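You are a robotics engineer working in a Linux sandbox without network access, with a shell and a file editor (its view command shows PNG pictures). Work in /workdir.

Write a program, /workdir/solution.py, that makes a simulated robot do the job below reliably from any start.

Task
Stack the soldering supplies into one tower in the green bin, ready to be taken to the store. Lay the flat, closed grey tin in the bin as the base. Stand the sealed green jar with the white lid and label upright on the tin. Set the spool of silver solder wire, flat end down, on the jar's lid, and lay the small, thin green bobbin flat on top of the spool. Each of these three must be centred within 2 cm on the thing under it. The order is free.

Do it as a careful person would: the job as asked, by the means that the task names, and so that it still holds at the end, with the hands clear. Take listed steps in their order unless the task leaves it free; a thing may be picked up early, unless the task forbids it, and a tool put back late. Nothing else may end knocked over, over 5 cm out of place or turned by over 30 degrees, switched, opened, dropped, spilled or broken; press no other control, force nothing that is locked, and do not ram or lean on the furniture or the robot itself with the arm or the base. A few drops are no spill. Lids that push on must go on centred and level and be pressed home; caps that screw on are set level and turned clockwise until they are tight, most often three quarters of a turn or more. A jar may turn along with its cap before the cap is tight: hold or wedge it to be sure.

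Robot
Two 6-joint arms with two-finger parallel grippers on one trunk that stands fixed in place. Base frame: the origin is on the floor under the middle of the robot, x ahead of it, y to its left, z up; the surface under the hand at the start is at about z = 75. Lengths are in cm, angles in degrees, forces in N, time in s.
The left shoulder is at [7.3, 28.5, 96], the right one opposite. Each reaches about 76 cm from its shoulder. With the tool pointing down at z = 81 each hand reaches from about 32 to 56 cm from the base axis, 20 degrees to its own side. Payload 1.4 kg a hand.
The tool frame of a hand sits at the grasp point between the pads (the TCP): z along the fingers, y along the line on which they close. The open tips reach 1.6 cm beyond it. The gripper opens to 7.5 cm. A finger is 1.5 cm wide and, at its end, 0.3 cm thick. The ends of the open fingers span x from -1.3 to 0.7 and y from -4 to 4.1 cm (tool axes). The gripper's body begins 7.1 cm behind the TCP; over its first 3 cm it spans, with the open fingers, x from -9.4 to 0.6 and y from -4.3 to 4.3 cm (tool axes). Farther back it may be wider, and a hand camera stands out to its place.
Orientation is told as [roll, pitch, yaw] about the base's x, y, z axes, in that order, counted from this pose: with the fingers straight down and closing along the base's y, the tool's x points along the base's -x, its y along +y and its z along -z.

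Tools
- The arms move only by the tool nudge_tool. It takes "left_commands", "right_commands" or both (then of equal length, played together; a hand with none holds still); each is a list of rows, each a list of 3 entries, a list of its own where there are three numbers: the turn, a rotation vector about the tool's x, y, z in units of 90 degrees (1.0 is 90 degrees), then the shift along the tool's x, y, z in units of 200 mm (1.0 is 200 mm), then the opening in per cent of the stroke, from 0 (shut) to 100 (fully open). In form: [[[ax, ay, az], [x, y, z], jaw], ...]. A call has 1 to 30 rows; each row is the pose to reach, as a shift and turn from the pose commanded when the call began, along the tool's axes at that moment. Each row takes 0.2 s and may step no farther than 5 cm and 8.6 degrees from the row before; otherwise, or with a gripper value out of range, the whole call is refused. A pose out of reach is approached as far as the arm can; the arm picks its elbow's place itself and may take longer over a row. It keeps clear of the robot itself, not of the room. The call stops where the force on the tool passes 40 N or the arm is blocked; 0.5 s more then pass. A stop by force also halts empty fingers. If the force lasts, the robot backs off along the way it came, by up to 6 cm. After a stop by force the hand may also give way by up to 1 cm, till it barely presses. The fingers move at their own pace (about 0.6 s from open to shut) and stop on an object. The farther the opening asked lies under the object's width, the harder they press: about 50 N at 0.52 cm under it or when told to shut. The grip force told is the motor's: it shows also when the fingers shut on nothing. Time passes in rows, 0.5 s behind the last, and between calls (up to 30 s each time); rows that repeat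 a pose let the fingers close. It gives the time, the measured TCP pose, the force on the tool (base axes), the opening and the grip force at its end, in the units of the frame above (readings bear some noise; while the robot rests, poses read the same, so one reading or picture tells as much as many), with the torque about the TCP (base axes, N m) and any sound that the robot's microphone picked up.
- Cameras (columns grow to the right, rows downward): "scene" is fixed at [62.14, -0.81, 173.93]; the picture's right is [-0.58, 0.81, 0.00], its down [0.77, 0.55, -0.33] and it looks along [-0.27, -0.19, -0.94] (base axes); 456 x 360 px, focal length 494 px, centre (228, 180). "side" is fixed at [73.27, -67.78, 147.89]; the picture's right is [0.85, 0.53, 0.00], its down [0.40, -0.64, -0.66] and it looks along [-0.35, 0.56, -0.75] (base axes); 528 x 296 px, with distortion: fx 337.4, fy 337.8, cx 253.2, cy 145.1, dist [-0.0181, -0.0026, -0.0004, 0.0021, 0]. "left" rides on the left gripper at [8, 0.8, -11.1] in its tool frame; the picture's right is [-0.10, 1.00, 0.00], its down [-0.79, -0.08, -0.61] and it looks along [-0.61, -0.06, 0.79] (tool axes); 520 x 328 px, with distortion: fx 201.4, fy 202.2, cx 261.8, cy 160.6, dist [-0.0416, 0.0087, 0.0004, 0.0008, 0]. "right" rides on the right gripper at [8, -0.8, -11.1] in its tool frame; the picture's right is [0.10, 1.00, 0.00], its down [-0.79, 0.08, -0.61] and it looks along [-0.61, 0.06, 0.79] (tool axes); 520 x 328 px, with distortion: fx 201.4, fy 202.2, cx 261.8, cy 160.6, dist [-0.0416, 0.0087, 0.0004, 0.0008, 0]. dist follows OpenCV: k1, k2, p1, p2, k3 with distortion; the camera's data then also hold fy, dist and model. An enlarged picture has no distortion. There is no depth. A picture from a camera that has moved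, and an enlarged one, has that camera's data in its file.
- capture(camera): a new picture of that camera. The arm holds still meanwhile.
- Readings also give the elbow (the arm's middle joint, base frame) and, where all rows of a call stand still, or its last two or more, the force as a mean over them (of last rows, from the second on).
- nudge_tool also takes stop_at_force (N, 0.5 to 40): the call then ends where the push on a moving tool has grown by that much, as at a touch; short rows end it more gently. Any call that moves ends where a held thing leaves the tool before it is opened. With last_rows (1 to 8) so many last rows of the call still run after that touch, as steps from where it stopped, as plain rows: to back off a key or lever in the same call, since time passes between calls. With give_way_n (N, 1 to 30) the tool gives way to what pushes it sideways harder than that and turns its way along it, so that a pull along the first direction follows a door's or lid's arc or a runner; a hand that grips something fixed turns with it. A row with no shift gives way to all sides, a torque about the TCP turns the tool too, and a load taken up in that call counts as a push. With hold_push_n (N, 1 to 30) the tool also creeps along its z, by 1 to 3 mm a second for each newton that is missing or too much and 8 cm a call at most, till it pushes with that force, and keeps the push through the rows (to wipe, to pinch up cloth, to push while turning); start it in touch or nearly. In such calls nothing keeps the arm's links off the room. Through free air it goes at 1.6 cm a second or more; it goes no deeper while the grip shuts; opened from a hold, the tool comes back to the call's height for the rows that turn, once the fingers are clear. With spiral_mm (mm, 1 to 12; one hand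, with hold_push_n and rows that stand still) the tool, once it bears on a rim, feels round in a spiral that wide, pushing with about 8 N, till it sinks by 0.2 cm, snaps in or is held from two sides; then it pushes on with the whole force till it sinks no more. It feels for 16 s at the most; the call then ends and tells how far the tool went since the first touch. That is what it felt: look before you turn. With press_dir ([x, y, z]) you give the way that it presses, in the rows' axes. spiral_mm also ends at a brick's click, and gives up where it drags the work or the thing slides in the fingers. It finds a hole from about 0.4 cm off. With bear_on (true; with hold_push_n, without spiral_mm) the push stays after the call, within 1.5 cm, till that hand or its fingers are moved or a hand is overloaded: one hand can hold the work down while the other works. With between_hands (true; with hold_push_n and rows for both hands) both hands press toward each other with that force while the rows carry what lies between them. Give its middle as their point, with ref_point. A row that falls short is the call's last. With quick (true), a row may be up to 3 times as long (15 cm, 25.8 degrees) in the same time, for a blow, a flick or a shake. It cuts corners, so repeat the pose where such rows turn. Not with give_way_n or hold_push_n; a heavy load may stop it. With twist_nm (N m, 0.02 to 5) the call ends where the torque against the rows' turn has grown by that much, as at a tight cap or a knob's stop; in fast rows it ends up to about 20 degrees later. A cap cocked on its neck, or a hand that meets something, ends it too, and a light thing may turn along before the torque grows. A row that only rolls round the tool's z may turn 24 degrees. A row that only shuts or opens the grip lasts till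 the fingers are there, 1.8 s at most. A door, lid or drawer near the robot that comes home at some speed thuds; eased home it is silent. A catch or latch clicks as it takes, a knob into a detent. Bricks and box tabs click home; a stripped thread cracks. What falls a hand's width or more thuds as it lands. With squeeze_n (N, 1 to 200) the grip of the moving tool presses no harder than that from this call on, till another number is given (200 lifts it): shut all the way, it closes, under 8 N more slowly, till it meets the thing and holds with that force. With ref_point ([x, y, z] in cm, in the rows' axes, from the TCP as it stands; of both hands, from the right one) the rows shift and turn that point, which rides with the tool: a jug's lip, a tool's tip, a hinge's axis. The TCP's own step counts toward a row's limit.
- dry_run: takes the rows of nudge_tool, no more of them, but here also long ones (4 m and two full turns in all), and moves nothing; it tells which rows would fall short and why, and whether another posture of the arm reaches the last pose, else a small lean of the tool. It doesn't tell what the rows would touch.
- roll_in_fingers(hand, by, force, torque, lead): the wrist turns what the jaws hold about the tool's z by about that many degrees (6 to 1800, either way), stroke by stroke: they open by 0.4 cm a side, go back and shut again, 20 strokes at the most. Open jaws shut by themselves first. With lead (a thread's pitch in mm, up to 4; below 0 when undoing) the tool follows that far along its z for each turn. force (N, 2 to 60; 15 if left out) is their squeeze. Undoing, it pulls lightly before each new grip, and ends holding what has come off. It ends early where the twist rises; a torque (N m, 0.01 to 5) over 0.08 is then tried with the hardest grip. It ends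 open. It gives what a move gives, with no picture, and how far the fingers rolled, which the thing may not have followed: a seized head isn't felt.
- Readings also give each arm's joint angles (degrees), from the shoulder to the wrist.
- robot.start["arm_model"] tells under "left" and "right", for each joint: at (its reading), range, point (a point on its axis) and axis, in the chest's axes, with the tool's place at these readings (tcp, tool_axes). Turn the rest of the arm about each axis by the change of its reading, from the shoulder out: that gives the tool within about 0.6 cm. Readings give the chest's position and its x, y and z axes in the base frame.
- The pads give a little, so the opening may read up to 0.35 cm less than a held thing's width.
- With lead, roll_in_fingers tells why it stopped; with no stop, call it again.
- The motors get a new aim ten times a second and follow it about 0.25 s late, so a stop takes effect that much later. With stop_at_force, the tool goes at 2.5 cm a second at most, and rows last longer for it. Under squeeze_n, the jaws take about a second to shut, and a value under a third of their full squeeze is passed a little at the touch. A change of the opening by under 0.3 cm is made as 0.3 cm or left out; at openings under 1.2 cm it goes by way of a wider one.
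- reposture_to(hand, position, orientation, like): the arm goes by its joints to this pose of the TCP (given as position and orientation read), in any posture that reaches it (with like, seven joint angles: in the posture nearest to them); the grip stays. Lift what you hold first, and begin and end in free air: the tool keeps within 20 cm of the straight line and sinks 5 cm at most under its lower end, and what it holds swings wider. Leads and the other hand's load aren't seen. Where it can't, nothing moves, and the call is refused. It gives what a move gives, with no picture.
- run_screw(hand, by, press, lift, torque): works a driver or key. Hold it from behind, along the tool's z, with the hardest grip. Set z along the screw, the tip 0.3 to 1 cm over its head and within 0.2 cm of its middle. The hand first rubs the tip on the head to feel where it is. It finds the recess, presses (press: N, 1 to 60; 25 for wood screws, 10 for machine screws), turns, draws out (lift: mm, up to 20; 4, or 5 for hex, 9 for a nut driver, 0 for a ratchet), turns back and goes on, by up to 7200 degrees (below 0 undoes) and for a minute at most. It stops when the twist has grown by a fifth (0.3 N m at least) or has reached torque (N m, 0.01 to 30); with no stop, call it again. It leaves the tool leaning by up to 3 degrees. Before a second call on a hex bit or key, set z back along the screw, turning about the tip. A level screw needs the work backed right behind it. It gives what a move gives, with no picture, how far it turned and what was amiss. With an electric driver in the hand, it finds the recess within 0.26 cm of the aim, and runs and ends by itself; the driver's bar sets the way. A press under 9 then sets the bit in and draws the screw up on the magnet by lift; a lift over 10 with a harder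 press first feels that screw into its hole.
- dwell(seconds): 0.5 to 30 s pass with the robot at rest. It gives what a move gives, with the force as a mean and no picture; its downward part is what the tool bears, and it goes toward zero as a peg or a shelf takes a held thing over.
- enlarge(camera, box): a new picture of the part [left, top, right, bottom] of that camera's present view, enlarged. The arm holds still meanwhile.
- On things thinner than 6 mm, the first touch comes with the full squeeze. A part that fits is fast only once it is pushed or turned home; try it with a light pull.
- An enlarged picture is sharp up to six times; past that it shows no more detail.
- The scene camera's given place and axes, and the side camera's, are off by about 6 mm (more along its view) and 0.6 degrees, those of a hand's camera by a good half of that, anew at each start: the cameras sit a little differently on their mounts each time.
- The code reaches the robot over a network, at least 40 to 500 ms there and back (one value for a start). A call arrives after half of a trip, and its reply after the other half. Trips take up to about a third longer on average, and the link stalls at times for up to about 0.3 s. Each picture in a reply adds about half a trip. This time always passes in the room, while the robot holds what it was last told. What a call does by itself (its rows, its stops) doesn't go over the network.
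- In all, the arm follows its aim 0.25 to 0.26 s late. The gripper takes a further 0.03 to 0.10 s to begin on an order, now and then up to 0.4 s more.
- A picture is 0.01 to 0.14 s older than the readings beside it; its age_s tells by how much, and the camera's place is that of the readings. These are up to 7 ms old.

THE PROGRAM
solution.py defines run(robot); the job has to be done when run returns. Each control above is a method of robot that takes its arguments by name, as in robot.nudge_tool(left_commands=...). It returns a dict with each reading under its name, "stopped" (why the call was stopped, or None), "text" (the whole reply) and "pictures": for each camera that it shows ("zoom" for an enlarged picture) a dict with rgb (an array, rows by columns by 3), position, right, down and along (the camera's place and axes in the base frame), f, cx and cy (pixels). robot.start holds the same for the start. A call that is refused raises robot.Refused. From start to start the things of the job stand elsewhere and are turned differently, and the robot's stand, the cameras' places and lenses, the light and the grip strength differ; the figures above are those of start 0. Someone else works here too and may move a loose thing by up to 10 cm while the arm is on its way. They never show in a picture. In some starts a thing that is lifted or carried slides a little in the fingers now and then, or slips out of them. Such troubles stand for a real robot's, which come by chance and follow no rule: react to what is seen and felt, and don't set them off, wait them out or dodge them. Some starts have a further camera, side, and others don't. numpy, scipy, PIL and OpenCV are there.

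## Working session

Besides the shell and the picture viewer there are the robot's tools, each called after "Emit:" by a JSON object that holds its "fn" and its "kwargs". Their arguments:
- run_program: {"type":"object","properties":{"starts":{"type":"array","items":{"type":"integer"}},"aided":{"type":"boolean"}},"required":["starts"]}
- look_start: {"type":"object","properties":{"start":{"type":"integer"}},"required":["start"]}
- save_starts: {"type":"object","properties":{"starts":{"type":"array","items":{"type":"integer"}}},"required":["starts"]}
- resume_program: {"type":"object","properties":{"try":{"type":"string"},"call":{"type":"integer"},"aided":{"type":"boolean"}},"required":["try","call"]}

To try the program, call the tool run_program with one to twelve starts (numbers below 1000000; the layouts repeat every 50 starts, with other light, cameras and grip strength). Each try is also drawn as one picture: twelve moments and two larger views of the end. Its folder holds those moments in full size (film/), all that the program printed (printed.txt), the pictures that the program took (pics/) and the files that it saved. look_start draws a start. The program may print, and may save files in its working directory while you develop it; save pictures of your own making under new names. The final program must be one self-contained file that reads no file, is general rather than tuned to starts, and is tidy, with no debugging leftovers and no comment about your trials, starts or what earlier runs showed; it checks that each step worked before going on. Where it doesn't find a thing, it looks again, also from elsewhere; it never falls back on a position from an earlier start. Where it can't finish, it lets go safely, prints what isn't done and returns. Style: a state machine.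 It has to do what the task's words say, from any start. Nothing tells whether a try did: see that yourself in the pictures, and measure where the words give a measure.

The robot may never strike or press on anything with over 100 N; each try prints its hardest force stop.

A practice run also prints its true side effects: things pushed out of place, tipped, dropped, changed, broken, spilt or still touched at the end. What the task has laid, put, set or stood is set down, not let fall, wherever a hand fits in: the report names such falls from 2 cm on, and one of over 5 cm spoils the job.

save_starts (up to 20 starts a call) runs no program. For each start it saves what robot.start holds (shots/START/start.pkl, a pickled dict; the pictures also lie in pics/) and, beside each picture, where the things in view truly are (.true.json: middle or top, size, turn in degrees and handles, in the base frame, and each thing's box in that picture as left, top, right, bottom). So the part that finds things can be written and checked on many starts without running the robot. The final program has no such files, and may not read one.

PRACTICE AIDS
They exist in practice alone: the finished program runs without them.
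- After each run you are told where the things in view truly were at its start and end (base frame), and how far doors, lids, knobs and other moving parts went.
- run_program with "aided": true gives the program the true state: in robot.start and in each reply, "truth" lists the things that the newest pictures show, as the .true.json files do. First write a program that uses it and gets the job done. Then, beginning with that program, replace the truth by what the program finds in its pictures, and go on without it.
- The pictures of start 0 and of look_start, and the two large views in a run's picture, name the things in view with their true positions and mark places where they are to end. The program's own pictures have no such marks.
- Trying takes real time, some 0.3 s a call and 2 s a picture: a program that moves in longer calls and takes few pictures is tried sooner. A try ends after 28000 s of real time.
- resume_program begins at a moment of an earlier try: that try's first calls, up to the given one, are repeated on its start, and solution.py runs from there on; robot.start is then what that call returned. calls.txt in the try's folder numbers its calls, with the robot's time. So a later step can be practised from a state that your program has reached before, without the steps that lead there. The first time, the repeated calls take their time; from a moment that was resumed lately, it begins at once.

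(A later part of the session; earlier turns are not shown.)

```bash
cd /workdir && cat src/h_job.py src/x_debug.py src/x_exp5.py
```

```text
# ---------------------------------------------------------------------------
# The job, as a state machine
# ---------------------------------------------------------------------------

OFF_CENTRE, OFF_CENTRE_LADEN = 1.5, 1.8  # a thing farther off the middle of the one under it is set down again
FIXED_CAMERA_DOUBT = (0.7, 0.6)
SWEEP = [(45, 25), (62, 20), (32, 12), (50, -5), (42, 42), (60, 40)]  # places to look at, y toward a hand's own side
MOST_ATTEMPTS, WINDING_UP = 50, 10  # moves and mishaps allowed for the job, and then for leaving it in order


class State(enum.Enum):
    SURVEY = enum.auto()
    CHOOSE = enum.auto()
    APPROACH = enum.auto()
    GRASP = enum.auto()
    CARRY = enum.auto()
    SET_DOWN = enum.auto()
    RAKE = enum.auto()
    SLIDE = enum.auto()
    CHECK = enum.auto()
    INSPECT = enum.auto()
    RECOVER = enum.auto()
    FINISH = enum.auto()


class Job:
    """Each state is the method of its name, which returns the next state."""

    def __init__(self, robot):
        self.robot = robot
        self.hands = [Hand(robot, "left"), Hand(robot, "right")]
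        self.bench = Bench(self.hands)
        self.fixed_cameras = [name for name in ("scene", "side") if name in robot.start["pictures"]]
        self.tints = {}
        self.move, self.level = None, 0
        self.bin_way = np.zeros(3)  # how far the robot has slid the bin
        self.attempts, self.mishaps_of_move = 0, 0

    def run(self):
        state = State.SURVEY
        while state is not State.FINISH and self.attempts < MOST_ATTEMPTS + WINDING_UP:
            try:
                state = getattr(self, state.name.lower())()
            except (Trouble, self.robot.Refused) as trouble:
                print(f"{state.name}: {trouble}")
                self.attempts += 1
                self.mishaps_of_move += 1
                state = State.RECOVER
        self.finish()

    # -- what is known --------------------------------------------------------

    @property
    def things(self):
        return self.bench.things

    def missing(self):
        return [shape for shape in [BIN, *TOWER] if shape not in self.things]

    def height(self):
        """How many things stand properly in the tower."""
        for level, shape in enumerate(TOWER):
            if shape not in self.things or not self.bench.in_bin(self.things[shape].place):
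                return level
            place = self.things[shape].place
            off = np.hypot(*(place - self.things[TOWER[level - 1]].place)[:2]) if level else 0.0
            if abs(place[2] - tower_z(level)) > 0.2 or off > (OFF_CENTRE_LADEN if self.bench.over(shape) else OFF_CENTRE):
                return level
        return len(TOWER)

    def strayed(self, move, way, turn):
        """Whether a move's thing is no longer where the move was planned for."""
        pose = self.things[move.shape].pose
        turned = move.shape in (TIN, BIN) and abs(move.shape.turn_to(pose, move.origin)) > turn
        return turned or gap_between(pose, move.origin)[0] > way or self.height() != self.level

    # -- looking --------------------------------------------------------------

    def blank_arms(self, view, hands):
        corners = unit(grid([-1, 0, 1], [-1, 0, 1], [-1, 0, 1]))
        for hand in hands:
            for centre, radius in zip(*hand.spheres()):
                if radius > 0.6 and local(view.pose, centre)[2] > radius:
                    view.blank(centre + radius * corners, 1)

    def look_from_above(self):
        """Looks with the fixed cameras, which only overrule a hand's camera where a thing has clearly moved."""
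        exact = {shape: body for shape, body in self.things.items() if body.doubt < 0.4}
        views = [View(self.robot.capture(camera=camera)["pictures"][camera]) for camera in self.fixed_cameras]
        for view in views:
            self.blank_arms(view, self.hands)
        self.bench.find_furniture(views)
        confirmed = []
        for view in views:
            seen, _ = self.bench.observe(view, FIXED_CAMERA_DOUBT, view.eye, [BIN, TRAY, *TOWER])
            confirmed += [shape for shape, body in seen.items() if body.confirmed]
        for shape, body in exact.items():
            if gap_between(body.pose, self.things[shape].pose)[0] < 2.0:
                self.things[shape] = body
        return confirmed

    def look(self, hand, seek=()):
        """Takes a picture with a hand's camera, and learns from it where the hand, its load and the things are."""
        view = hand.view(self.tints.get(hand))
        self.tints[hand] = view.tint
        held = [hand.examine_load(view)] if hand.load else []
        for body in held:
            body.pose = hand.pose @ hand.grip
        view.pose = hand.pose @ view.pose
        self.blank_arms(view, [other for other in self.hands if other is not hand])
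        seen, twist = self.bench.observe(view, hand.doubt, hand.pose[:3, 3], seek, held)
        if any(body.confirmed for body in seen.values()):
            hand.correct(twist)
        return [shape for shape, body in seen.items() if body.confirmed]

    def look_over(self, hand, place):
        """Looks from high up at the bench round a place."""
        bearing, distance = hand.bearing(place), np.hypot(*(place - hand.base)[:2])
        over = hand.base + np.clip(distance - 5, 27, 47) * heading(bearing) - 8 * UP
        self.use(hand)
        self.go(hand, self.bench.vantage(hand, spots_at(over, bearing, 8 + 20 * ramp(distance, 45, 70)), 4))
        return self.look(hand, [BIN, TRAY, *TOWER])

    def look_for(self, hand, shape):
        """Makes sure of a thing from where the hand is, else from above; what is not to be seen is forgotten."""
        if shape not in self.look(hand, [shape]) and shape not in self.look_over(hand, self.things[shape].place):
            del self.things[shape]
            raise Trouble(f"the {shape.name} is not where it was expected")

    # -- moving ---------------------------------------------------------------

    def go(self, hand, spot):
        route = self.bench.route(hand, spot)
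        if route is None:
            hand.bad_spots.append(spot)
            raise Trouble(f"no clear way for the {hand.name} hand")
        hand.follow(route, 2.0 if hand.load else 3.0)

    def park(self, hand):
        if not hand.parked:
            self.go(hand, spots_at([26, 50 * hand.side, 95], 35 * hand.side, 5))
            hand.parked = True

    def use(self, hand):
        for other in self.hands:
            if other is not hand:
                self.park(other)

    def lower(self, hand, spot, heights):
        """Comes down over a spot in stages, each of which makes up for what the last fell short."""
        for height in heights:
            hand.go_on(displaced(spot, height * UP), 0.9)
            if hand.pose[2, 3] > spot[2] + height + 2.0:
                hand.bad_spots.append(spot)
                raise Trouble(f"something holds the {hand.name} hand up")

    def let_go(self, hand, shape):
        """Opens and rises; fingertips that reach down to what bears the thing open only a little."""
        hand.load = None
        hand.set_jaws(opening_for(shape) if shape.tip else shape.width + 0.8)
        hand.shift((lift_over(shape, BENCH_Z) + 0.5) * UP)

    # -- states ---------------------------------------------------------------

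    def survey(self):
        """Finds the bin and the things, and each hand's errors against them."""
        for hand in sorted(self.hands, key=lambda hand: -hand.side * hand.pose[1, 3]):
            self.park(hand)
        self.look_from_above()
        for hand in self.hands:
            if hand.checked_at is None:
                places = [body.place for shape, body in self.things.items() if shape is not TRAY]
                self.look_over(hand, np.mean(places or [[50, 0, BENCH_Z]], axis=0))
        for hand, (x, y) in itertools.product(self.hands[::-1], SWEEP):
            if self.missing() or hand.checked_at is None or hand.mount is None:
                self.look_over(hand, np.array([x, y * hand.side, BENCH_Z]))
        return State.CHOOSE

    def choose(self):
        """Plans the next move."""
        if BIN in self.missing():
            return State.FINISH
        self.attempts += 1
        self.move, self.level, self.mishaps_of_move = None, self.height(), 0
        if self.attempts < MOST_ATTEMPTS and self.level < len(TOWER) and TOWER[self.level] in self.things:
            home = self.things[BIN].place - self.bin_way
            self.move = self.bench.prepare_site(self.level, home) or self.bench.next_move(self.level)
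        if not self.move and np.linalg.norm(self.bin_way) > BIN_PLAY:
            self.move = cheapest(self.bench.slide(short * unit(self.bin_way) - self.bin_way) for short in (0, 1, 2.2))
        if not self.move:
            return State.INSPECT
        print(f"{self.move.hand.name} hand, {self.move.shape.name}: {self.move.purpose.value}")
        return State.APPROACH

    def approach(self):
        """Brings the hand over the thing and checks that it is still there."""
        move, hand = self.move, self.move.hand
        self.use(hand)
        hand.jaw = opening_for(move.shape)
        self.go(hand, self.bench.vantage(hand, move.take, lift_over(move.shape, move.origin[2, 3]) + 3))
        self.look_for(hand, move.shape)
        if self.strayed(move, 0.8, 6):
            return State.CHOOSE
        return {Purpose.RAKE: State.RAKE, Purpose.SLIDE: State.SLIDE}.get(move.purpose, State.GRASP)

    def reach(self, lift):
        """Comes down to the move's first spot with one more look on the way; False if the thing has moved."""
        move, hand = self.move, self.move.hand

        def spot():
            pose = self.things[move.shape].pose
            if move.shape not in (TIN, BIN):
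                pose = upright(pose[:3, 3], yaw_of(move.origin))
            return spot_of(pose @ inverse(move.origin) @ tool_pose(move.take))

        self.go(hand, displaced(spot(), (lift + 1.0) * UP))
        self.lower(hand, spot(), [lift - 0.3])
        if move.shape not in self.look(hand, [move.shape]) and move.purpose is not Purpose.RAKE:
            raise Trouble(f"the {move.shape.name} is not under the hand")
        if self.strayed(move, 1.4, 10):
            return False
        self.lower(hand, spot(), [lift - 0.7, 0.6, 0.0])
        return True

    def grasp(self):
        """Takes the thing and lifts it."""
        hand, shape = self.move.hand, self.move.shape
        lift = lift_over(shape, self.move.origin[2, 3])
        if not self.reach(lift):
            return State.CHOOSE
        hand.set_jaws(0.0)
        if abs(hand.opening - shape.width + 0.1) > 0.5:
            hand.bad_spots.append(spot_of(hand.pose))
            raise Trouble(f"the jaws shut to {hand.opening:.1f} cm, which is not the {shape.name}'s width")
        pose = self.things.pop(shape).pose
        yaw = yaw_of(pose) + (wrap(spot_of(hand.pose)[3] - yaw_of(pose), 180) if shape is TIN else 0)
        hand.load, hand.grip = shape, inverse(hand.pose) @ upright(pose[:3, 3], yaw)
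        hand.grip[1, 3] = 0.0
        hand.shift((max(lift if self.bench.in_bin(pose[:3, 3]) else 0, 2.5) + 0.5) * UP)
        return State.CARRY

    def leaving_spot(self):
        """Where to leave the load, by the latest news of the tower."""
        move = self.move
        if move.purpose is Purpose.STACK:
            targets = self.bench.targets(TOWER.index(move.shape))[0]
            move.target = min(targets, key=lambda pose: np.dot(gap_between(pose, move.target), [1, 0.1]), default=move.target)
        spot = self.bench.leaving_spot(move)
        if spot is None:
            raise Trouble(f"no room to set the {move.shape.name} down")
        return spot

    def carry(self):
        """Brings the load over its target."""
        move, hand = self.move, self.move.hand
        self.go(hand, self.bench.vantage(hand, self.leaving_spot(), 4.5 + move.shape.tip))
        self.look(hand)
        return State.SET_DOWN

    def set_down(self):
        """Lowers the load till it is borne, and lets go."""
        move, hand, shape = self.move, self.move.hand, self.move.shape
        lift = lift_over(TIN, move.target[2, 3])
        self.go(hand, displaced(self.leaving_spot(), (lift + 0.5) * UP))
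        self.lower(hand, self.leaving_spot(), [lift - 1.0])
        self.look(hand)
        spot = self.leaving_spot()
        self.lower(hand, spot, [lift - 1.4, 1.5, 0.3] if lift > 3 else [0.9, 0.3])
        above = hand.bear_down(spot)
        if abs(above) > 0.9:
            raise Trouble(f"the {shape.name} came to rest {above:+.1f} cm from the height expected")
        pose = hand.pose @ hand.grip
        self.things[shape] = Body(shape, upright([*pose[:2, 3], move.target[2, 3]], yaw_of(pose)), 0.4)
        self.let_go(hand, shape)
        return State.CHECK

    def rake(self):
        """Pushes the tin with the shut fingers."""
        move, hand = self.move, self.move.hand
        hand.set_jaws(0.0)
        if not self.reach(lift_over(TIN, BENCH_Z)):
            return State.CHOOSE
        way = (move.leave - move.take)[:3]
        hand.go_on(displaced(spot_of(hand.pose), way + 0.6 * unit(way)), 0.6)
        self.things[TIN] = Body(TIN, move.target, 1.5)
        hand.shift(4 * UP)
        return State.CHECK

    def slide(self):
        """Slides the bin, with whatever is in it, by its wall."""
        move, hand = self.move, self.move.hand
        if not self.reach(lift_over(BIN, BENCH_Z)):
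            return State.CHOOSE
        hand.set_jaws(0.0)
        if not 0.15 < hand.opening < BIN.width + 0.5:
            raise Trouble("the jaws did not shut on the bin's wall")
        start, way = spot_of(hand.pose), (move.leave - move.take)[:3]
        try:
            for shift in (1.5 * unit(way), 0.7 * way, way):
                hand.go_on(displaced(start, shift), 0.4)
        finally:
            done = (hand.pose[:3, 3] - start[:3]) * [1, 1, 0]
            self.bin_way += done
            self.bench.things = self.bench.after(BIN, shifted(self.things[BIN].pose, done)).things
            self.things[BIN].doubt = 0.8
        self.let_go(hand, BIN)
        return State.CHECK

    def check(self):
        """Backs off and sees where the thing has come to lie."""
        move, hand = self.move, self.move.hand
        hand.jaw = STROKE
        spot = spots_at(move.leave[:3], move.leave[3], min(move.leave[4], 30), 0.7 * move.leave[5])
        self.go(hand, self.bench.vantage(hand, spot, lift_over(move.shape, move.target[2, 3]) + 4))
        self.look_for(hand, move.shape)
        return State.CHOOSE

    def inspect(self):
        """With both hands clear, looks whether the tower is still as it was left."""
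        for hand in self.hands:
            self.park(hand)
        top, confirmed = TOWER[self.level - 1], self.look_from_above()
        if self.level and (top not in confirmed or self.height() < self.level):
            place = self.things[top].place
            hand = min(self.hands, key=lambda hand: np.linalg.norm(place - hand.base))
            self.go(hand, self.bench.vantage(hand, spots_at(place, hand.bearing(place), 20), top.height + 7))
            self.look_for(hand, top)
        return State.FINISH if self.height() == self.level else State.CHOOSE

    def recover(self):
        """Gets the hands clear after a mishap; a load that is still held goes on, or else onto the bench."""
        readings = self.robot.dwell(seconds=1.5)
        for hand in (hand for hand in self.hands if not hand.parked):
            hand.take_readings(readings)
            if not hand.holding:
                hand.load = None
                hand.set_jaws(min(hand.opening + 2, STROKE))
            hand.follow(self.bench.way_out(hand), 1.0)
            if not hand.load:
                hand.set_jaws(STROKE)
            self.look(hand, [shape for shape in TOWER if shape is not hand.load])
            if hand.load:
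                if self.mishaps_of_move > 1 or self.attempts >= MOST_ATTEMPTS:
                    self.move = self.bench.put_away(self.move) or self.move
                return State.CARRY
        return State.SURVEY

    def finish(self):
        """Leaves the hands empty and clear, and tells what is not done."""
        for hand in self.hands:
            if hand.holding:
                with contextlib.suppress(Trouble, self.robot.Refused):
                    hand.play([shifted(hand.aim, (BENCH_Z - hand.aim[2, 3]) * UP)], 0.4, stop_at_force=8)
            with contextlib.suppress(Trouble, self.robot.Refused):
                if hand.load:
                    self.let_go(hand, hand.load)
                self.park(hand)
        for shape in self.missing():
            print(f"Not found: the {shape.name}.")
        for shape in TOWER[self.height():]:
            print(f"Not done: the {shape.name} is not in its place in the tower.")
        if np.linalg.norm(self.bin_way) > BIN_PLAY:
            print("Not done: the bin is not back in its place.")
        if self.height() == len(TOWER):
            print("The tower stands in the bin.")


def run(robot):
    Job(robot).run()


import pickle, time, traceback
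np.set_printoptions(precision=2, suppress=True, linewidth=200)
_NAMES={TIN:'desiccant tin',JAR:'cold paste jar',SPOOL:'solder spool',BOBBIN:'solder wick bobbin',BIN:'green pass bin'}
class _Rob:
    def __init__(s,r): s.r=r;s.start=r.start;s.Refused=r.Refused;s.n=0;s.log=[('start',{},r.start)];s.last=r.start;s.t=0
    def __getattr__(s,k):
        def f(**kw):
            s.n+=1;out=getattr(s.r,k)(**kw);s.log.append((k,kw,out));s.last=out;s.t=out.get('t',s.t)
            if k=='nudge_tool' and (out['stopped'] or any(w in out['text'] for w in ('short','reach','command'))): print('   TEXT',out['text'].split('right_elbow')[-1][25:500].replace('\n',' / '))
            return out
        return f
def _wrap(cls,name,post):
    f=getattr(cls,name)
    def g(self,*a,**k):
        out=f(self,*a,**k);post(self,out,*a,**k);return out
    setattr(cls,name,g)
_OBS=[]
def _obs(self,out,view,doubt,pivot,seek=(),extra=()):
    seen,tw=out;T={t['name']:t for t in _R.last.get('truth') or []};o=[]
    for s,b in seen.items():
        if b.shown>0.05:
            t=T.get(_NAMES.get(s));e=''
            if t and s in self.things: e=' e%+.1f,%+.1f'%tuple(self.things[s].place[:2]-t.get('centre',t.get('top'))[:2])
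            o.append('%s%s m%.2f s%.1f%s'%(s.name[:3],'' if b.confirmed else '?',b.match,b.shown,e))
    for b in extra:
        t=T.get(_NAMES.get(b.shape));p=b.pose
        o.append('HELD m%.2f tilt%.0f'%(b.match,tilt_of(p))+(' e%+.1f,%+.1f,%+.1f'%tuple(Body(b.shape,p).middle-t['centre']-[0,0,.15*(b.shape is JAR)])+' tt%s'%t.get('tilt') if t else ''))
    print('  #%d look'%_R.n,tw[:3].round(1),np.degrees(tw[3:]).round(1),' | '.join(o))
    _OBS.append((_R.n,view.pose.copy(),np.packbits(view.clear>.5),[(b.shape.name,b.pose,b.confirmed) for b in [*seen.values(),*extra]]))
_wrap(Bench,'observe',_obs)
def _fol(self,out,spots,pace,**k):
    g=np.atleast_2d(spots);e=twist_between(tool_pose(g[-1]),self.pose);l=twist_between(self.read,self.aim)
    print('  #%d %s to(%d)'%(_R.n,self.name[0],len(g)),g[-1].round(1),'err',e[:3].round(1),'%.1f'%np.degrees(np.linalg.norm(e[3:])),'lead',l[:3].round(1),np.degrees(l[3:]).round(1))
_wrap(Hand,'follow',_fol);_wrap(Hand,'go_on',_fol)
_wrap(Hand,'bear_down',lambda s,o,p:print('  #%d down'%_R.n,(s.pose[:3,3]-p[:3]).round(2),(spot_of(s.pose)-p)[3:].round(1)))
_wrap(Hand,'set_jaws',lambda s,o,w:print('  #%d jaws %.1f -> %.2f F%s z%.2f'%(_R.n,w,s.opening,_R.last[s.name+'_finger_force'],s.pose[2,3])))
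def _st(name):
    def p(self,out):
        x=''
        if name=='survey': x=' front %.1f '%self.bench.furniture.front+' '.join('%s%s'%(s.name[:3],b.place.round(1)) for s,b in self.things.items())+' mounts '+str([None if h.mount is None else h.mount[:3,3].round(2).tolist() for h in self.hands])
        if name=='choose' and self.move: x=' cost %.1f take %s leave %s'%(self.move.cost,self.move.take.round(0),self.move.leave.round(0))
        if name in('check','inspect'): x=' '.join(' %s%s'%(s.name[:3],b.place.round(1)) for s,b in self.things.items() if s in TOWER and (b.place[2]>75.1 or s is getattr(self.move,'shape',0)))
        if x or out in (State.CHOOSE,): print('[%s -> %s] t=%.0f cpu=%.0f%s'%(name,out.name,_R.t,time.process_time(),x))
    _wrap(Job,name,p)
for _s in State:
    if _s is not State.FINISH: _st(_s.name.lower())
def run(robot):
    global _R
    _R=_Rob(robot)
    try:
        with open('debug.txt','w',buffering=1) as f,contextlib.redirect_stdout(f): Job(_R).run()
    finally:
        print(''.join(l for l in open('debug.txt') if l[:3].isupper() and l[0]!='[' or l.startswith(('Not','The'))),end='')
        pickle.dump((_R.log,_OBS),open('log.pkl','wb'))
def run(robot):
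    global _R
    _R=_Rob(robot);j=Job(_R);rng=np.random.default_rng(0);out=[]
    with open('debug.txt','w') as f,contextlib.redirect_stdout(f):
      for h in sorted(j.hands, key=lambda hand: -hand.side * hand.pose[1, 3]): j.park(h)
      j.look_from_above();L=Layout(j.hands,j.bench.furniture,{})
      for h in j.hands:
        for y0 in (-8,15):
          j.use(h);p=np.array([32,y0*h.side,92.]);j.go(h,spots_at(p,h.bearing(p),10))
          n=3000;P=np.column_stack([rng.uniform(19,32,n),(y0+rng.uniform(-8,25,n))*h.side,rng.uniform(76.3,86,n)])
          S=spots_at(P,h.bearing(P)+rng.uniform(-105,105,n),rng.uniform(-10,45,n))
          c,r=Posture(h.base,tool_pose(S)).spheres(h.side,7.5);gap=(L.furniture.solids[3].distance(c)-r).min(1)
          ok=np.flatnonzero((L.slack(h,S,7.5)>0)&(gap<6))[:110]
          for i in ok:
              jaw=rng.choice([100,87,57,0]);st=inverse(h.aim)@tool_pose(np.array([[*(S[i,:2]+[4,0]),92,*S[i,3:]],S[i]]))
              rows=[[(t/90).tolist(),(s[:3,3]/20).tolist(),int(jaw)] for t,s in zip(Rotation.from_matrix(st[:,:3,:3]).as_rotvec(degrees=True),st)]
              o=robot.dry_run(**{h.name+'_commands':rows});out.append((h.side,h.base,S[i],jaw,{k:v for k,v in o.items() if k!='pictures'}))
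    pickle.dump(out,open('dry.pkl','wb'));print(len(out),out[0][-1])
```

```bash
cd /workdir && cat dev.py util.py ed.py replay.py rshow.py; cat runs/018_start41/debug.txt | sed -n 1,140p | cut -c1-220
```

```text
import os; os.environ["OPENBLAS_NUM_THREADS"]="1"
import time
from util import *
np.set_printoptions(precision=2,suppress=True,linewidth=170)
exec(''.join(open(f).read() for f in sorted(glob.glob('/workdir/src/[a-w]_*.py'))))
NAMES={TIN:'desiccant tin',JAR:'cold paste jar',SPOOL:'solder spool',BOBBIN:'solder wick bobbin',BIN:'green pass bin'}
def tposes(T):
    if isinstance(T,list): T={t['name']:t for t in T}
    out={}
    for s,n in NAMES.items():
        if s is BIN:
            t=T.get(n) or T.get(n+' 901')
            if t: out[s]=upright([*t.get('centre',t.get('top'))[:2],75],t['yaw']+90)
        elif n in T: out[s]=upright([*T[n]['centre'][:2],T[n]['foot_top_z'][0]],T[n]['yaw'])
    return out
def draw(view,rgb,bodies,k=2,text=''):
    im=cv2.resize(rgb[:,:,::-1],None,fx=k,fy=k,interpolation=cv2.INTER_CUBIC)
    m=cv2.resize(view.clear,None,fx=k,fy=k)<0.5; im[m]=im[m]*0.7+np.array([70,0,0])
    for b in bodies:
        e=view.visible_edges(b,bodies)
        if len(e):
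            for p in view.project(e[:,:3]): cv2.circle(im,tuple((((p+.5)*k-.5)*16).astype(int)),16,(0,0,255),-1,cv2.LINE_AA,4)
    cv2.putText(im,text,(5,22),0,0.7,(255,0,255),2)
    return im
import pickle, json, glob, numpy as np
def load(s): return pickle.load(open(f'shots/{s}/start.pkl','rb'))
def truth(s):
    T={}
    for f in sorted(glob.glob(f'shots/{s}/pics/*.true.json')):
        for t in json.load(open(f))['things']:
            k=t['name']
            c=t.get('centre',t.get('top'))
            while k in T and T[k].get('centre',T[k].get('top'))!=c: k+='+'
            T.setdefault(k,t)
    return T
import cv2
def proj(p,X):
    d=np.asarray(X,float)-p['position']; z=d@p['along']
    x=(d@p['right'])/z; y=(d@p['down'])/z
    if 'dist' in p:
        k1,k2,p1,p2,k3=p['dist']; r=x*x+y*y; g=1+k1*r+k2*r*r+k3*r**3
        x,y=x*g+2*p1*x*y+p2*(r+2*x*x), y*g+p1*(r+2*y*y)+2*p2*x*y
    return np.stack([np.where(z>0,p['cx']+p['f']*x,-1e4),p['cy']+p.get('fy',p['f'])*y],-1)
def ortho(p,z,x0=0,x1=110,y0=-80,y1=80,s=3):
    xs=np.arange(x1,x0,-1/s);ys=np.arange(y1,y0,-1/s)
    X,Y=np.meshgrid(xs,ys,indexing='ij')
    uv=proj(p,np.stack([X,Y,X*0+z],-1)).astype(np.float32)
    return cv2.remap(p['rgb'],uv[...,0]-.5,uv[...,1]-.5,cv2.INTER_LINEAR)[:,:,::-1].copy()
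def tile(ims,n):
    h,w=ims[0].shape[:2]
    ims=[cv2.resize(i,(w,h)) for i in ims]
    while len(ims)%n: ims.append(np.zeros_like(ims[0]))
    return np.vstack([np.hstack(ims[i:i+n]) for i in range(0,len(ims),n)])
def rundir(r):
    import glob
    a,_,b=str(r).partition('/');return glob.glob('/workdir/runs/%03d_start%s'%(int(a),b or '*'))[0]
def sub(p,old,new,n=1):
    p='/workdir/src/'+p+('' if p.endswith('.py') else '.py');s=open(p).read()
    assert s.count(old)>=1 and (n==0 or s.count(old)==n),(p,s.count(old),old[:60])
    open(p,'w').write(s.replace(old,new))
def between(p,a,b,new):
    """replaces from the start of a up to (not including) b"""
    p='/workdir/src/'+p+('' if p.endswith('.py') else '.py');s=open(p).read()
    i=s.index(a);j=s.index(b,i+1) if b else len(s)
    open(p,'w').write(s[:i]+new+s[j:])
"""replay.py RUN [upto]: feeds logged replies to the current code"""
import sys,os; os.environ["OPENBLAS_NUM_THREADS"]="1"
import glob,pickle
from util import tile,rundir
exec(''.join(open(f).read() for f in sorted(glob.glob('/workdir/src/[a-w]_*.py'))+['/workdir/src/x_debug.py']))
class End(BaseException): pass
class Fake:
    replay=True
    class Refused(Exception): pass
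    def __init__(s,run,upto=9999):
        s.log,s.obs=pickle.load(open(rundir(run)+'/log.pkl','rb'));s.start=s.log[0][2];s.i=0;s.upto=upto
    def __getattr__(s,k):
        def f(**kw):
            s.i+=1
            if s.i>=len(s.log) or s.i>s.upto or s.log[s.i][0]!=k: raise End(s.i,k)
            return s.log[s.i][2]
        return f
def replay(run,upto=9999,quiet=False):
    global _R
    import io,contextlib
    _R=_Rob(Fake(run,upto));j=Job(_R)
    with contextlib.redirect_stdout(io.StringIO() if quiet else sys.stdout):
        try: j.run()
        except End as e: print('END',e)
    return j
if __name__=='__main__': replay(sys.argv[1],*map(int,sys.argv[2:]))
"""rshow.py RUN call...: replays with current code, draws what was fitted"""
import sys,os
exec(open('replay.py').read().replace("if __name__","if 0 and __name__"))
import cv2
def draw(view,rgb,bodies,k=2,text=''):
    im=cv2.resize(rgb[:,:,::-1],None,fx=k,fy=k,interpolation=cv2.INTER_CUBIC)
    m=cv2.resize(view.clear,None,fx=k,fy=k)<0.5; im[m]=im[m]*0.7+np.array([70,0,0])
    for b in bodies:
        e=view.visible_edges(b,bodies)
        if len(e):
            for p in view.project(e[:,:3]): cv2.circle(im,tuple((((p+.5)*k-.5)*16).astype(int)),16,(0,0,255),-1,cv2.LINE_AA,4)
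    return im
ns=list(map(int,sys.argv[2:]));j=replay(sys.argv[1],max(ns),True);log=_R.log
S={s.name:s for s in list(globals().values()) if isinstance(s,Shape) and hasattr(s,'name')}
ims=[];K=float(os.environ.get('K',1.5 if len(sys.argv)<7 else 1.1))
for n in ns:
    pic=list(log[n][2]['pictures'].values())[0];v=View(pic);B=[]
    for o in _OBS:
        if o[0]==n:
            v.pose=o[1];v.clear=np.unpackbits(o[2])[:v.clear.size].reshape(v.clear.shape).astype(np.float32);B=[Body(S[a],p) for a,p,c in o[3]]
    im=draw(v,pic['rgb'],B,K)
    if 'CROP' in os.environ: x0,y0,x1,y1=(np.array(eval(os.environ['CROP']))*K).astype(int);im=im[y0:y1,x0:x1].copy()
    cv2.putText(im,str(n),(5,22),0,0.7,(255,0,255),2);ims.append(im)
cv2.imwrite('pics/a.png',tile(ims,int(os.environ.get('N',1 if len(ims)==1 else 2 if len(ims)<5 else 3))))
  #1 l to(1) [26. 50. 95. 35.  5.  0.] err [-0.  -0.  -0.1] 0.2 lead [ 0.3  0.4 -0. ] [ 0.  -0.5 -0. ]
  #2 r to(1) [ 26. -50.  95. -35.   5.   0.] err [ 0.   0.  -0.2] 0.4 lead [ 0.3 -0.3  0. ] [-0.3 -0.4  0. ]
  #4 look [ 0.  -0.   0.3] [ 0.2 -0.   0. ] bin m0.86 s1.0 | tra m1.00 s1.0 | tin m0.96 s1.0 e-0.5,+1.7 | jar m0.83 s1.0 e-0.4,+1.7 | spo m0.75 s1.0 e-0.4,+1.8 | bob m0.95 s1.0 e-0.5,+1.8
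  #4 look [ 0.   0.4 -0. ] [ 0.3 -0.  -0.2] bin m0.81 s1.0 | tra m1.00 s1.0 | tin m0.97 s0.8 e-0.5,+1.5 | bob m0.97 s1.0 e-0.4,+1.5 | jar m0.75 s1.0 e-0.5,+1.5 | spo m0.83 s0.8 e-0.5,+1.8
  #5 l to(1) [ 43.3   4.5  92.  -34.3  13.    0. ] err [0. 0. 0.] 0.2 lead [-0.2 -0.2 -0.4] [ 0.1  0.5 -0.6]
  #6 look [-0.5  1.5  0.3] [2.  0.5 0.4] bin m0.99 s0.9 e-0.4,+1.2 | tin m0.87 s1.0 e-0.4,+1.4 | bob m0.96 s1.0 e-0.3,+1.4 | jar m0.95 s0.6 e-0.4,+1.0 | spo m0.81 s0.2 e-0.3,+1.2
  #7 l to(1) [26. 50. 95. 35.  5.  0.] err [ 0.  -0.  -0.1] 0.6 lead [ 0.   0.1 -0.1] [-0.3  0.   0.3]
  #8 r to(1) [43.2 -2.9 92.  36.  13.9  0. ] err [ 0.  -0.2 -0. ] 0.4 lead [-0.2  0.4 -0.3] [-0.   0.3  0.7]
  #9 look [-0.5  1.   0. ] [ 2.3 -2.   4. ] bin m0.88 s0.8 e-0.3,+1.1 | tra m1.00 s0.5 | tin m0.92 s1.0 e-0.4,+1.2 | jar m0.74 s0.9 e-0.3,+0.9 | spo m0.86 s0.5 e-0.4,+1.2
[survey -> CHOOSE] t=25 cpu=2 front 29.5 bin[53.1  6.1 75. ] tra[47.9 42.1 75. ] tin[ 63.4 -11.1  75. ] bob[ 45.3 -15.6  75. ] jar[35.1  3.9 75. ] spo[45.1 20.5 75. ] mounts [[7.91, 1.04, -10.91], [7.63, -0.88, -10.43]]
right hand, tin: set it on the tower
[choose -> APPROACH] t=25 cpu=5 cost 7.8 take [ 63. -11.  77.  41.  38.   0.] leave [53.  6. 77. 65. 38.  0.]
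  #10 r to(1) [ 62.  -11.8  85.   41.2  38.    0. ] err [ 0.1 -0.   0.2] 0.3 lead [ 0.2 -0.  -0.5] [ 0.4 -0.   0.3]
  #11 look [-0.4  0.   0.1] [-0.5 -0.5 -0. ] bin m0.95 s0.6 e-0.3,+1.2 | tra m1.00 s0.5 | tin m0.87 s1.0 e-0.1,+1.2
  #12 r to(1) [ 63.2 -11.5  80.1  41.   38.    0. ] err [-0.  -0.1  0.1] 0.2 lead [ 0.3  0.1 -0.4] [ 0.3  0.  -0. ]
  #13 r to(1) [ 63.2 -11.5  78.8  41.   38.    0. ] err [0.3 0.  0.1] 0.2 lead [-0.   0.1 -0.5] [ 0.3  0.2 -0. ]
  #14 look [ 0.  -0.1 -0.1] [ 0.   0.1 -0. ] bin m0.98 s0.3 e-0.4,+1.2 | tin m0.93 s1.0 e-0.2,+1.2
  #15 r to(1) [ 63.2 -11.5  78.4  41.   38.    0. ] err [ 0.  -0.  -0.5] 0.2 lead [-0.1  0.1 -0.1] [ 0.2  0.1 -0.1]
  #16 r to(1) [ 63.2 -11.5  77.3  41.   38.    0. ] err [0.2 0.1 0.6] 0.6 lead [-0.3  0.  -0.6] [-0.2  0.6 -0.1]
  #17 r to(1) [ 63.2 -11.5  76.7  41.   38.    0. ] err [0.  0.  0.3] 0.3 lead [-0.3  0.  -0.9] [-0.3  0.8 -0.2]
  #18 jaws 0.0 -> 5.41 F36.0 z76.82
  #19 r to(1) [ 63.2 -11.5  79.8  40.9  38.3   0. ] err [-0.2 -0.1 -0.6] 0.7 lead [0.6 0.3 1.8] [ 0.4 -1.9 -0. ]
  #20 r to(3) [52.1  5.1 85.  69.6 36.8  0. ] err [-0.  -0.1 -0.2] 0.2 lead [-0.1  0.4 -0. ] [0.2 0.2 0.6]
  #21 look [ 0.2 -0.2 -0.1] [-0.1 -0.4 -0.2] bin m0.86 s0.6 e-0.3,+1.3 | tra m0.97 s0.6 | jar? m0.00 s0.1 e-0.3,+0.9 | spo m0.83 s0.6 e-0.5,+1.3 | HELD m0.93 tilt1 e-0.7,+1.4,+0.1 tt2
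  #22 r to(1) [52.8  5.7 84.9 64.6 36.5  0. ] err [-0.  -0.2 -0.2] 0.5 lead [-0.   0.3 -0.1] [ 0.  -0.1 -0. ]
  #23 r to(1) [52.8  5.7 83.4 64.6 36.5  0. ] err [-0.   0.1  0.1] 0.2 lead [-0.   0.2 -0.2] [ 0.1 -0.3  0. ]
  #24 look [-0.  -0.  -0.1] [-0.1 -0.   0.1] bin m0.91 s0.6 e-0.3,+1.3 | tra m0.95 s0.6 | spo m0.75 s0.3 e-0.5,+1.3 | HELD m0.94 tilt2 e-0.5,+1.3,+0.2 tt3
  #25 r to(1) [52.9  5.7 83.2 64.6 36.8  0. ] err [-0.1  0.  -0.3] 0.3 lead [0.  0.2 0.1] [ 0.5 -0.3  0. ]
  #26 r to(1) [52.9  5.7 79.  64.6 36.8  0. ] err [0.1 0.1 0.7] 0.6 lead [-0.1  0.1 -0.6] [0.2 0.2 0.1]
  #27 r to(1) [52.9  5.7 77.8 64.6 36.8  0. ] err [ 0.  -0.1 -0. ] 0.3 lead [-0.1  0.2 -0.6] [0.5 0.4 0.2]
  #29 down [0.38 0.26 0.17] [-0.   0.9 -0.8]
  #30 jaws 6.3 -> 6.29 F0.1 z77.53
  #31 r to(1) [52.8  5.7 80.4 64.6 36.7 -0.1] err [-0.1 -0.  -0.3] 0.5 lead [0.3 0.3 1.3] [ 0.8 -1.  -0.1]
  #32 r to(1) [49.6  3.2 85.2 64.6 30.   0. ] err [-0.1 -0.4 -0.4] 1.0 lead [-0.1  0.3  0.7] [ 0.3 -0.9  0.1]
  #33 look [0.1 0.  0.1] [-0.   0.3 -0.2] bin m0.87 s0.8 e-0.3,+1.2 | tra m0.85 s0.5 | jar m0.90 s0.5 e-0.3,+0.9 | spo? m0.79 s0.1 e-0.5,+1.3 | tin m0.88 s0.9 e-0.3,+1.2
[check -> CHOOSE] t=70 cpu=6 tin[53.5  6.6 75.4]
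left hand, jar: set it on the tower
[choose -> APPROACH] t=70 cpu=6 cost 0.8 take [ 35.   4.  78. -42.  20.   0.] leave [ 53.   7.  80. -27.  20.   0.]
  #34 r to(1) [ 26. -50.  95. -35.   5.   0.] err [ 0.  -0.  -0.1] 0.6 lead [-0.1 -0.2  0. ] [0.2 0.1 0.1]
  #35 l to(1) [ 34.1   4.8  87.  -42.4  20.    0. ] err [ 0.  -0.2 -0.2] 0.2 lead [ 0.1 -0.2 -0. ] [-0.2  0.1 -0.5]
  #36 look [-0.1  0.1 -0. ] [-0.1 -0.1  0.2] bin m0.96 s0.7 e-0.3,+1.2 | bob m0.86 s1.0 e-0.3,+1.3 | jar m0.82 s1.0 e-0.3,+0.9 | spo m0.97 s0.5 e-0.4,+1.2 | tin m0.89 s0.8 e-0.3,+1.3
  #37 l to(1) [ 34.8   4.2  85.  -42.4  20.    0. ] err [ 0.1  0.1 -0.1] 0.1 lead [ 0.2 -0.3 -0.1] [-0.3  0.1 -0.2]
  #38 l to(1) [ 34.8   4.2  83.7 -42.4  20.    0. ] err [ 0.4 -0.4  0.5] 0.8 lead [-0.2  0.1 -0.6] [ 0.2  0.6 -0. ]
  #39 look [ 0.   0.  -0.1] [ 0.   0.  -0.1] bin m0.94 s0.6 e-0.3,+1.2 | bob m0.86 s1.0 e-0.2,+1.2 | jar m0.87 s1.0 e-0.4,+0.9 | spo m0.87 s0.3 e-0.4,+1.2 | tin m0.90 s0.8 e-0.3,+1.3
  #40 l to(1) [ 34.8   4.1  83.3 -42.4  20.    0. ] err [-0.1  0.1 -0.2] 0.2 lead [-0.1  0.  -0.4] [0.1 0.4 0.1]
  #41 l to(1) [ 34.8   4.1  79.  -42.4  20.    0. ] err [ 0.1 -0.1  0.1] 0.2 lead [-0.2  0.1 -0.5] [0.3 0.5 0. ]
  #42 l to(1) [ 34.8   4.1  78.4 -42.4  20.    0. ] err [ 0.  -0.1  0.1] 0.2 lead [-0.2  0.2 -0.6] [0.5 0.5 0.1]
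  #43 jaws 0.0 -> 5.96 F37.4 z78.28
  #44 l to(1) [ 34.7   4.2  81.3 -42.5  20.   -0. ] err [ 0.1 -0.  -0.2] 0.1 lead [ 1.3 -1.4  2.5] [-3.3 -3.5  0. ]
   TEXT left joints allow a turn about the tool's z of: [120.0, -120.0] / chest position: [-0.0, -0.0, 96.02] / chest axes: [[1.0, 0.0, 0.0], [0.0, 1.0, 0.0], [0.0, 0.0, 1.0]] / stopped in row 6 (left hand): the held thi
CARRY: the left arm stopped in row 6 (left hand): the held thing left the tool; the commanded pose is now the measured one
  #47 jaws 2.0 -> 2.00 F0.0 z88.35
  #48 l to(1) [ 36.8   3.3  90.3 -41.7  23.9   0.1] err [ 0.  -0.   0.6] 0.7 lead [0.2 0.  0.2] [-0.2 -0.1  0.1]
  #49 jaws 7.5 -> 7.46 F0.0 z90.93
  #50 look [-0. -0. -0.] [ 0.   0.  -0.1] bin m0.98 s0.8 e-0.3,+1.2 | bob m0.93 s1.0 e-0.2,+1.2 | tin m0.88 s1.0 e-0.3,+1.3
  #51 l to(1) [26. 50. 95. 35.  5.  0.] err [-0.  -0.2 -0.1] 0.4 lead [-0.   0.3  0. ] [0.  0.6 0.2]
  #53 look [ 0.1 -0.3  0.3] [ 0.  -0.1  0.4] bin m0.88 s1.0 | tra m0.99 s1.0 | bob m0.92 s1.0 e-0.2,+1.2 | spo m0.75 s1.0 e-0.4,+1.2 | tin m0.99 s1.0 e-0.3,+1.3
  #53 look [ 0.1  0.3 -0. ] [ 0.2 -0.1  0. ] bin m0.80 s1.0 | tra m1.00 s1.0 | bob m0.96 s1.0 e-0.2,+1.1 | spo m0.82 s0.8 e-0.4,+1.3 | tin m0.96 s0.9 e-0.3,+1.2
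  #54 r to(1) [ 39.  -25.7  91.7   6.9   8.    0. ] err [ 0.1  0.2 -0.3] 0.5 lead [ 0.2 -0.1  0.1] [ 0.3 -0.1  0.3]
  #55 look [-0.2  0.7  0.6] [ 0.8  0.3 -0.1] bin m0.95 s0.7 e-0.3,+1.2 | tra m1.00 s0.3 | bob m0.96 s1.0 e-0.2,+1.1 | spo m0.76 s0.5 e-0.4,+1.2 | tin m0.90 s0.7 e-0.3,+1.3 | jar m0.62 s1.0 e-1.3,-4.1
[survey -> CHOOSE] t=117 cpu=8 front 29.5 bin[53.1  6.2 75. ] tra[47.6 41.9 75. ] bob[ 45.4 -15.9  75. ] spo[45.1 20.5 75. ] tin[53.5  6.7 75.4] jar[34.3 -9.5 75. ] mounts [[7.91, 1.04, -10.91], [7.63, -0.88, -10.43]]
left hand, jar: set it on the tower
[choose -> APPROACH] t=117 cpu=8 cost 0.8 take [ 34.  -9.  78. -55.  20.   0.] leave [ 53.   7.  80. -27.  20.   0.]
  #56 r to(1) [ 26. -50.  95. -35.   5.   0.] err [ 0.3  0.2 -0. ] 0.2 lead [-0.2 -0.3 -0.1] [ 0.6  0.2 -0. ]
  #57 l to(1) [ 33.5  -8.4  87.  -54.7  20.    0. ] err [-0.2 -0.2  0.3] 0.3 lead [ 0.   0.  -0.7] [ 0.6  0.8 -0.5]
  #58 look [-0.   0.2  0.1] [0.1 0.1 0.1] bin m1.00 s0.4 e-0.3,+1.2 | bob m0.96 s0.7 e-0.2,+1.1 | tin m0.87 s0.4 e-0.3,+1.3 | jar? m0.17 s1.0 e-1.3,-4.1
  #59 l to(1) [ 30.8  -4.6  92.3 -54.8  11.6   0. ] err [-0.1  0.1  0.2] 0.4 lead [ 0.2 -0.1  0.6] [-0.7 -0.1  0.1]
  #60 look [-0.1 -0.1 -0. ] [-0.2  0.1 -0.2] bin m0.99 s0.5 e-0.3,+1.2 | bob m0.97 s0.8 e-0.2,+1.1 | tin m0.95 s1.0 e-0.2,+1.3 | jar? m0.14 s1.0 e-1.3,-4.1
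APPROACH: the jar is not where it was expected
  #62 jaws 7.5 -> 7.46 F0.0 z92.56
  #63 l to(1) [ 30.6  -4.6  94.6 -55.3  12.   -0.1] err [-0.1  0.  -0.2] 0.1 lead [ 0.2 -0.   0.4] [-0.2  0.1  0. ]
  #64 jaws 7.5 -> 7.46 F0.0 z94.37
  #65 look [0. 0. 0.] [ 0.  -0.1  0. ] bin m1.00 s0.6 e-0.3,+1.2 | bob m0.97 s0.8 e-0.2,+1.1 | tin m0.92 s1.0 e-0.3,+1.3
  #66 l to(1) [26. 50. 95. 35.  5.  0.] err [-0.  -0.1 -0.2] 0.6 lead [0.  0.2 0.1] [0.  0.2 0.3]
  #68 look [ 0.1 -0.2  0.4] [ 0.  -0.1  0.5] bin m0.90 s1.0 | tra m1.00 s1.0 | bob m0.92 s1.0 e-0.2,+1.1 | spo m0.74 s1.0 e-0.4,+1.2 | tin m0.98 s1.0 e-0.3,+1.3
  #68 look [ 0.2  0.2 -0. ] [ 0.2 -0.2  0.1] bin m0.81 s1.0 | tra m1.00 s1.0 | bob m0.97 s1.0 e-0.2,+1.1 | spo m0.83 s0.8 e-0.4,+1.3 | tin m0.97 s0.9 e-0.3,+1.2
  #69 r to(1) [ 39.  -25.6  92.3   6.1   8.    0. ] err [ 0.2  0.  -0.4] 0.4 lead [ 0.  -0.   0.2] [0.1 0.  0.4]
  #70 look [0. 0. 0.] [-0.  -0.1  0. ] bin m0.94 s0.7 e-0.3,+1.2 | tra? m0.00 s0.2 | bob m0.95 s1.0 e-0.2,+1.1 | spo m0.80 s0.2 e-0.3,+1.1 | tin m0.93 s0.7 e-0.3,+1.3
  #71 r to(1) [ 49.7 -22.   92.3   9.2  18.8   0. ] err [ 0.4  0.1 -0.1] 0.1 lead [-0.1  0.2 -0.1] [ 0.3 -0.1  0.6]
  #72 look [-0.1 -0.1 -0. ] [-0.6 -0.   0.1] bin m1.00 s0.8 e-0.4,+1.3 | bob m0.95 s0.5 e-0.1,+1.1 | tin m0.79 s0.8 e-0.2,+1.3
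  #73 r to(1) [ 26.9 -15.2  92.2  31.8   8.    0. ] err [ 0.   0.1 -0.1] 0.5 lead [-0.4 -0.3  0.2] [ 0.1 -0.   0.2]
  #74 look [-0.   0.  -0.1] [-0.3  0.1  0. ] bin m0.83 s0.7 e-0.3,+1.2 | tra? m0.00 s0.1 | bob? m0.00 s0.1 e-0.1,+1.1 | tin m0.86 s0.9 e-0.3,+1.3
  #75 r to(1) [41.  -1.7 92.1 36.7 17.7  0. ] err [ 0.2  0.1 -0.4] 0.5 lead [-0.3  0.1  0. ] [0.3 0.4 0.5]
  #76 look [ 0.3 -0.3 -0.3] [0.3 0.3 0.1] bin m0.89 s0.8 e-0.3,+1.2 | tra m0.97 s0.5 | spo m0.85 s0.5 e-0.5,+1.2 | tin m0.91 s1.0 e-0.3,+1.3
  #77 r to(1) [ 36.3 -40.1  92.1 -18.6   8.    0. ] err [ 0.   0.3 -0.1] 0.4 lead [ 0.  -0.3 -0.1] [0.7 0.2 0.1]
  #78 look [0.1 0.2 0.2] [ 1.5 -0.7 -0.1] bin? m0.00 s0.1 | bob m0.95 s1.0 e-0.2,+1.1
  #79 r to(1) [ 49.3 -38.   92.3 -10.7  17.5   0. ] err [-0.1 -0.  -0. ] 0.7 lead [ 0.1  0.  -0.3] [-0.   0.2  0.7]
  #80 look [0. 0. 0.] [0. 0. 0.] 
  #81 r to(1) [ 26. -50.  95. -35.   5.   0.] err [-0.   0.4  0. ] 0.4 lead [-0.3 -0.2  0.1] [ 0.3 -0.4  0.1]
  #82 l to(1) [39.1 25.9 92.3 -8.6  8.   0. ] err [-0.  -0.3  0.1] 0.6 lead [ 0.3  0.2 -0.3] [ 0.7  0.3 -0.1]
  #83 look [-0.1 -0.1  0.3] [-0.4 -0.7  0.4] bin m0.90 s0.6 e-0.3,+1.2 | tra m1.00 s0.8 | bob m0.86 s1.0 e-0.1,+1.2 | spo m0.89 s1.0 e-0.5,+1.2 | tin m0.86 s0.3 e-0.3,+1.3
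  #84 l to(1) [ 50.5  22.2  92.5 -10.7  18.2   0. ] err [-0.1 -0.2  0.2] 0.2 lead [ 0.1  0.2 -0.5] [ 0.6  0.4 -0.2]
  #85 look [ 0.1 -0.  -0.2] [ 0.2  0.2 -0.1] bin m0.84 s0.8 e-0.4,+1.2 | tra m1.00 s0.3 | bob m0.91 s0.3 e-0.1,+1.3 | spo m0.91 s0.3 e-0.4,+1.2 | tin m0.91 s0.9 e-0.3,+1.3
  #86 l to(1) [ 27.1  15.4  92.5 -35.    8.    0. ] err [-0.3  0.2  0.2] 0.2 lead [-0.   0.1 -0.1] [0.5 0.1 0.3]
  #87 look [-0.1 -0.  -0.1] [ 0.4 -0.7  0.2] bin m0.76 s0.5 e-0.3,+1.2 | tra m1.00 s0.5 | bob m0.96 s0.3 e-0.1,+1.2 | spo m0.90 s0.9 e-0.5,+1.2 | tin m0.80 s0.5 e-0.3,+1.3
  #88 l to(1) [ 41.2   2.   92.4 -38.4  17.8   0. ] err [-0.3 -0.2  0.1] 0.4 lead [ 0.1 -0.  -0.5] [ 0.3  0.8 -0.3]
  #89 look [ 0.1  0.2 -0.2] [ 0.1  0.6 -0.2] bin m0.97 s0.8 e-0.4,+1.2 | bob m0.95 s0.8 e-0.1,+1.2 | tin m0.90 s1.0 e-0.3,+1.2
  #90 l to(1) [36.3 40.2 92.4 17.4  8.   0. ] err [-0.1 -0.2 -0.1] 0.4 lead [ 0.1  0.2 -0. ] [-0.2  0.5  0.1]
  #91 look [ 0.1 -0.3  0.5] [-0.5 -0.8 -0.1] bin m0.97 s0.6 e-0.4,+1.2 | tra m1.00 s0.8 | spo m0.91 s1.0 e-0.5,+1.2 | tin m0.80 s0.6 e-0.3,+1.3
  #92 l to(1) [50.5 38.3 92.8 10.1 16.5  0. ] err [-0.  -0.1  0.1] 0.4 lead [ 0.   0.1 -0.5] [ 0.4  0.9 -0.1]
  #93 look [ 0.1  0.1 -0.1] [0.1 0.2 0. ] bin m0.87 s0.4 e-0.3,+1.2 | tra m1.00 s0.5 | spo? m0.86 s0.1 e-0.5,+1.2 | tin? m0.54 s0.2 e-0.2,+1.3
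[survey -> CHOOSE] t=196 cpu=14 front 29.5 bin[53.1  6.2 75. ] tra[47.8 41.8 75. ] bob[ 45.5 -15.8  75. ] spo[45.  20.5 75. ] tin[53.6  6.7 75.4] mounts [[7.91, 1.04, -10.91], [7.63, -0.88, -10.43]]
  #94 l to(1) [26. 50. 95. 35.  5.  0.] err [-0.  -0.2 -0. ] 0.7 lead [-0.3 -0.   0.2] [0.  0.1 0.4]
  #96 look [ 0.  -0.2  0.3] [ 0.1 -0.1  0.4] bin m0.88 s1.0 | tra m0.99 s1.0 | bob m0.92 s1.0 e-0.2,+1.2 | spo m0.76 s1.0 e-0.4,+1.2 | tin m0.98 s1.0 e-0.3,+1.3
  #96 look [ 0.2  0.3 -0. ] [ 0.2 -0.1  0.1] bin m0.80 s1.0 | tra m1.00 s1.0 | bob m0.96 s1.0 e-0.2,+1.1 | spo m0.83 s0.8 e-0.4,+1.3 | tin m0.96 s0.9 e-0.4,+1.3
[inspect -> FINISH] t=200 cpu=15 tin[53.6  6.7 75.4]
Not found: the jar.
Not done: the jar is not in its place in the tower.
Not done: the spool is not in its place in the tower.
Not done: the bobbin is not in its place in the tower.
```

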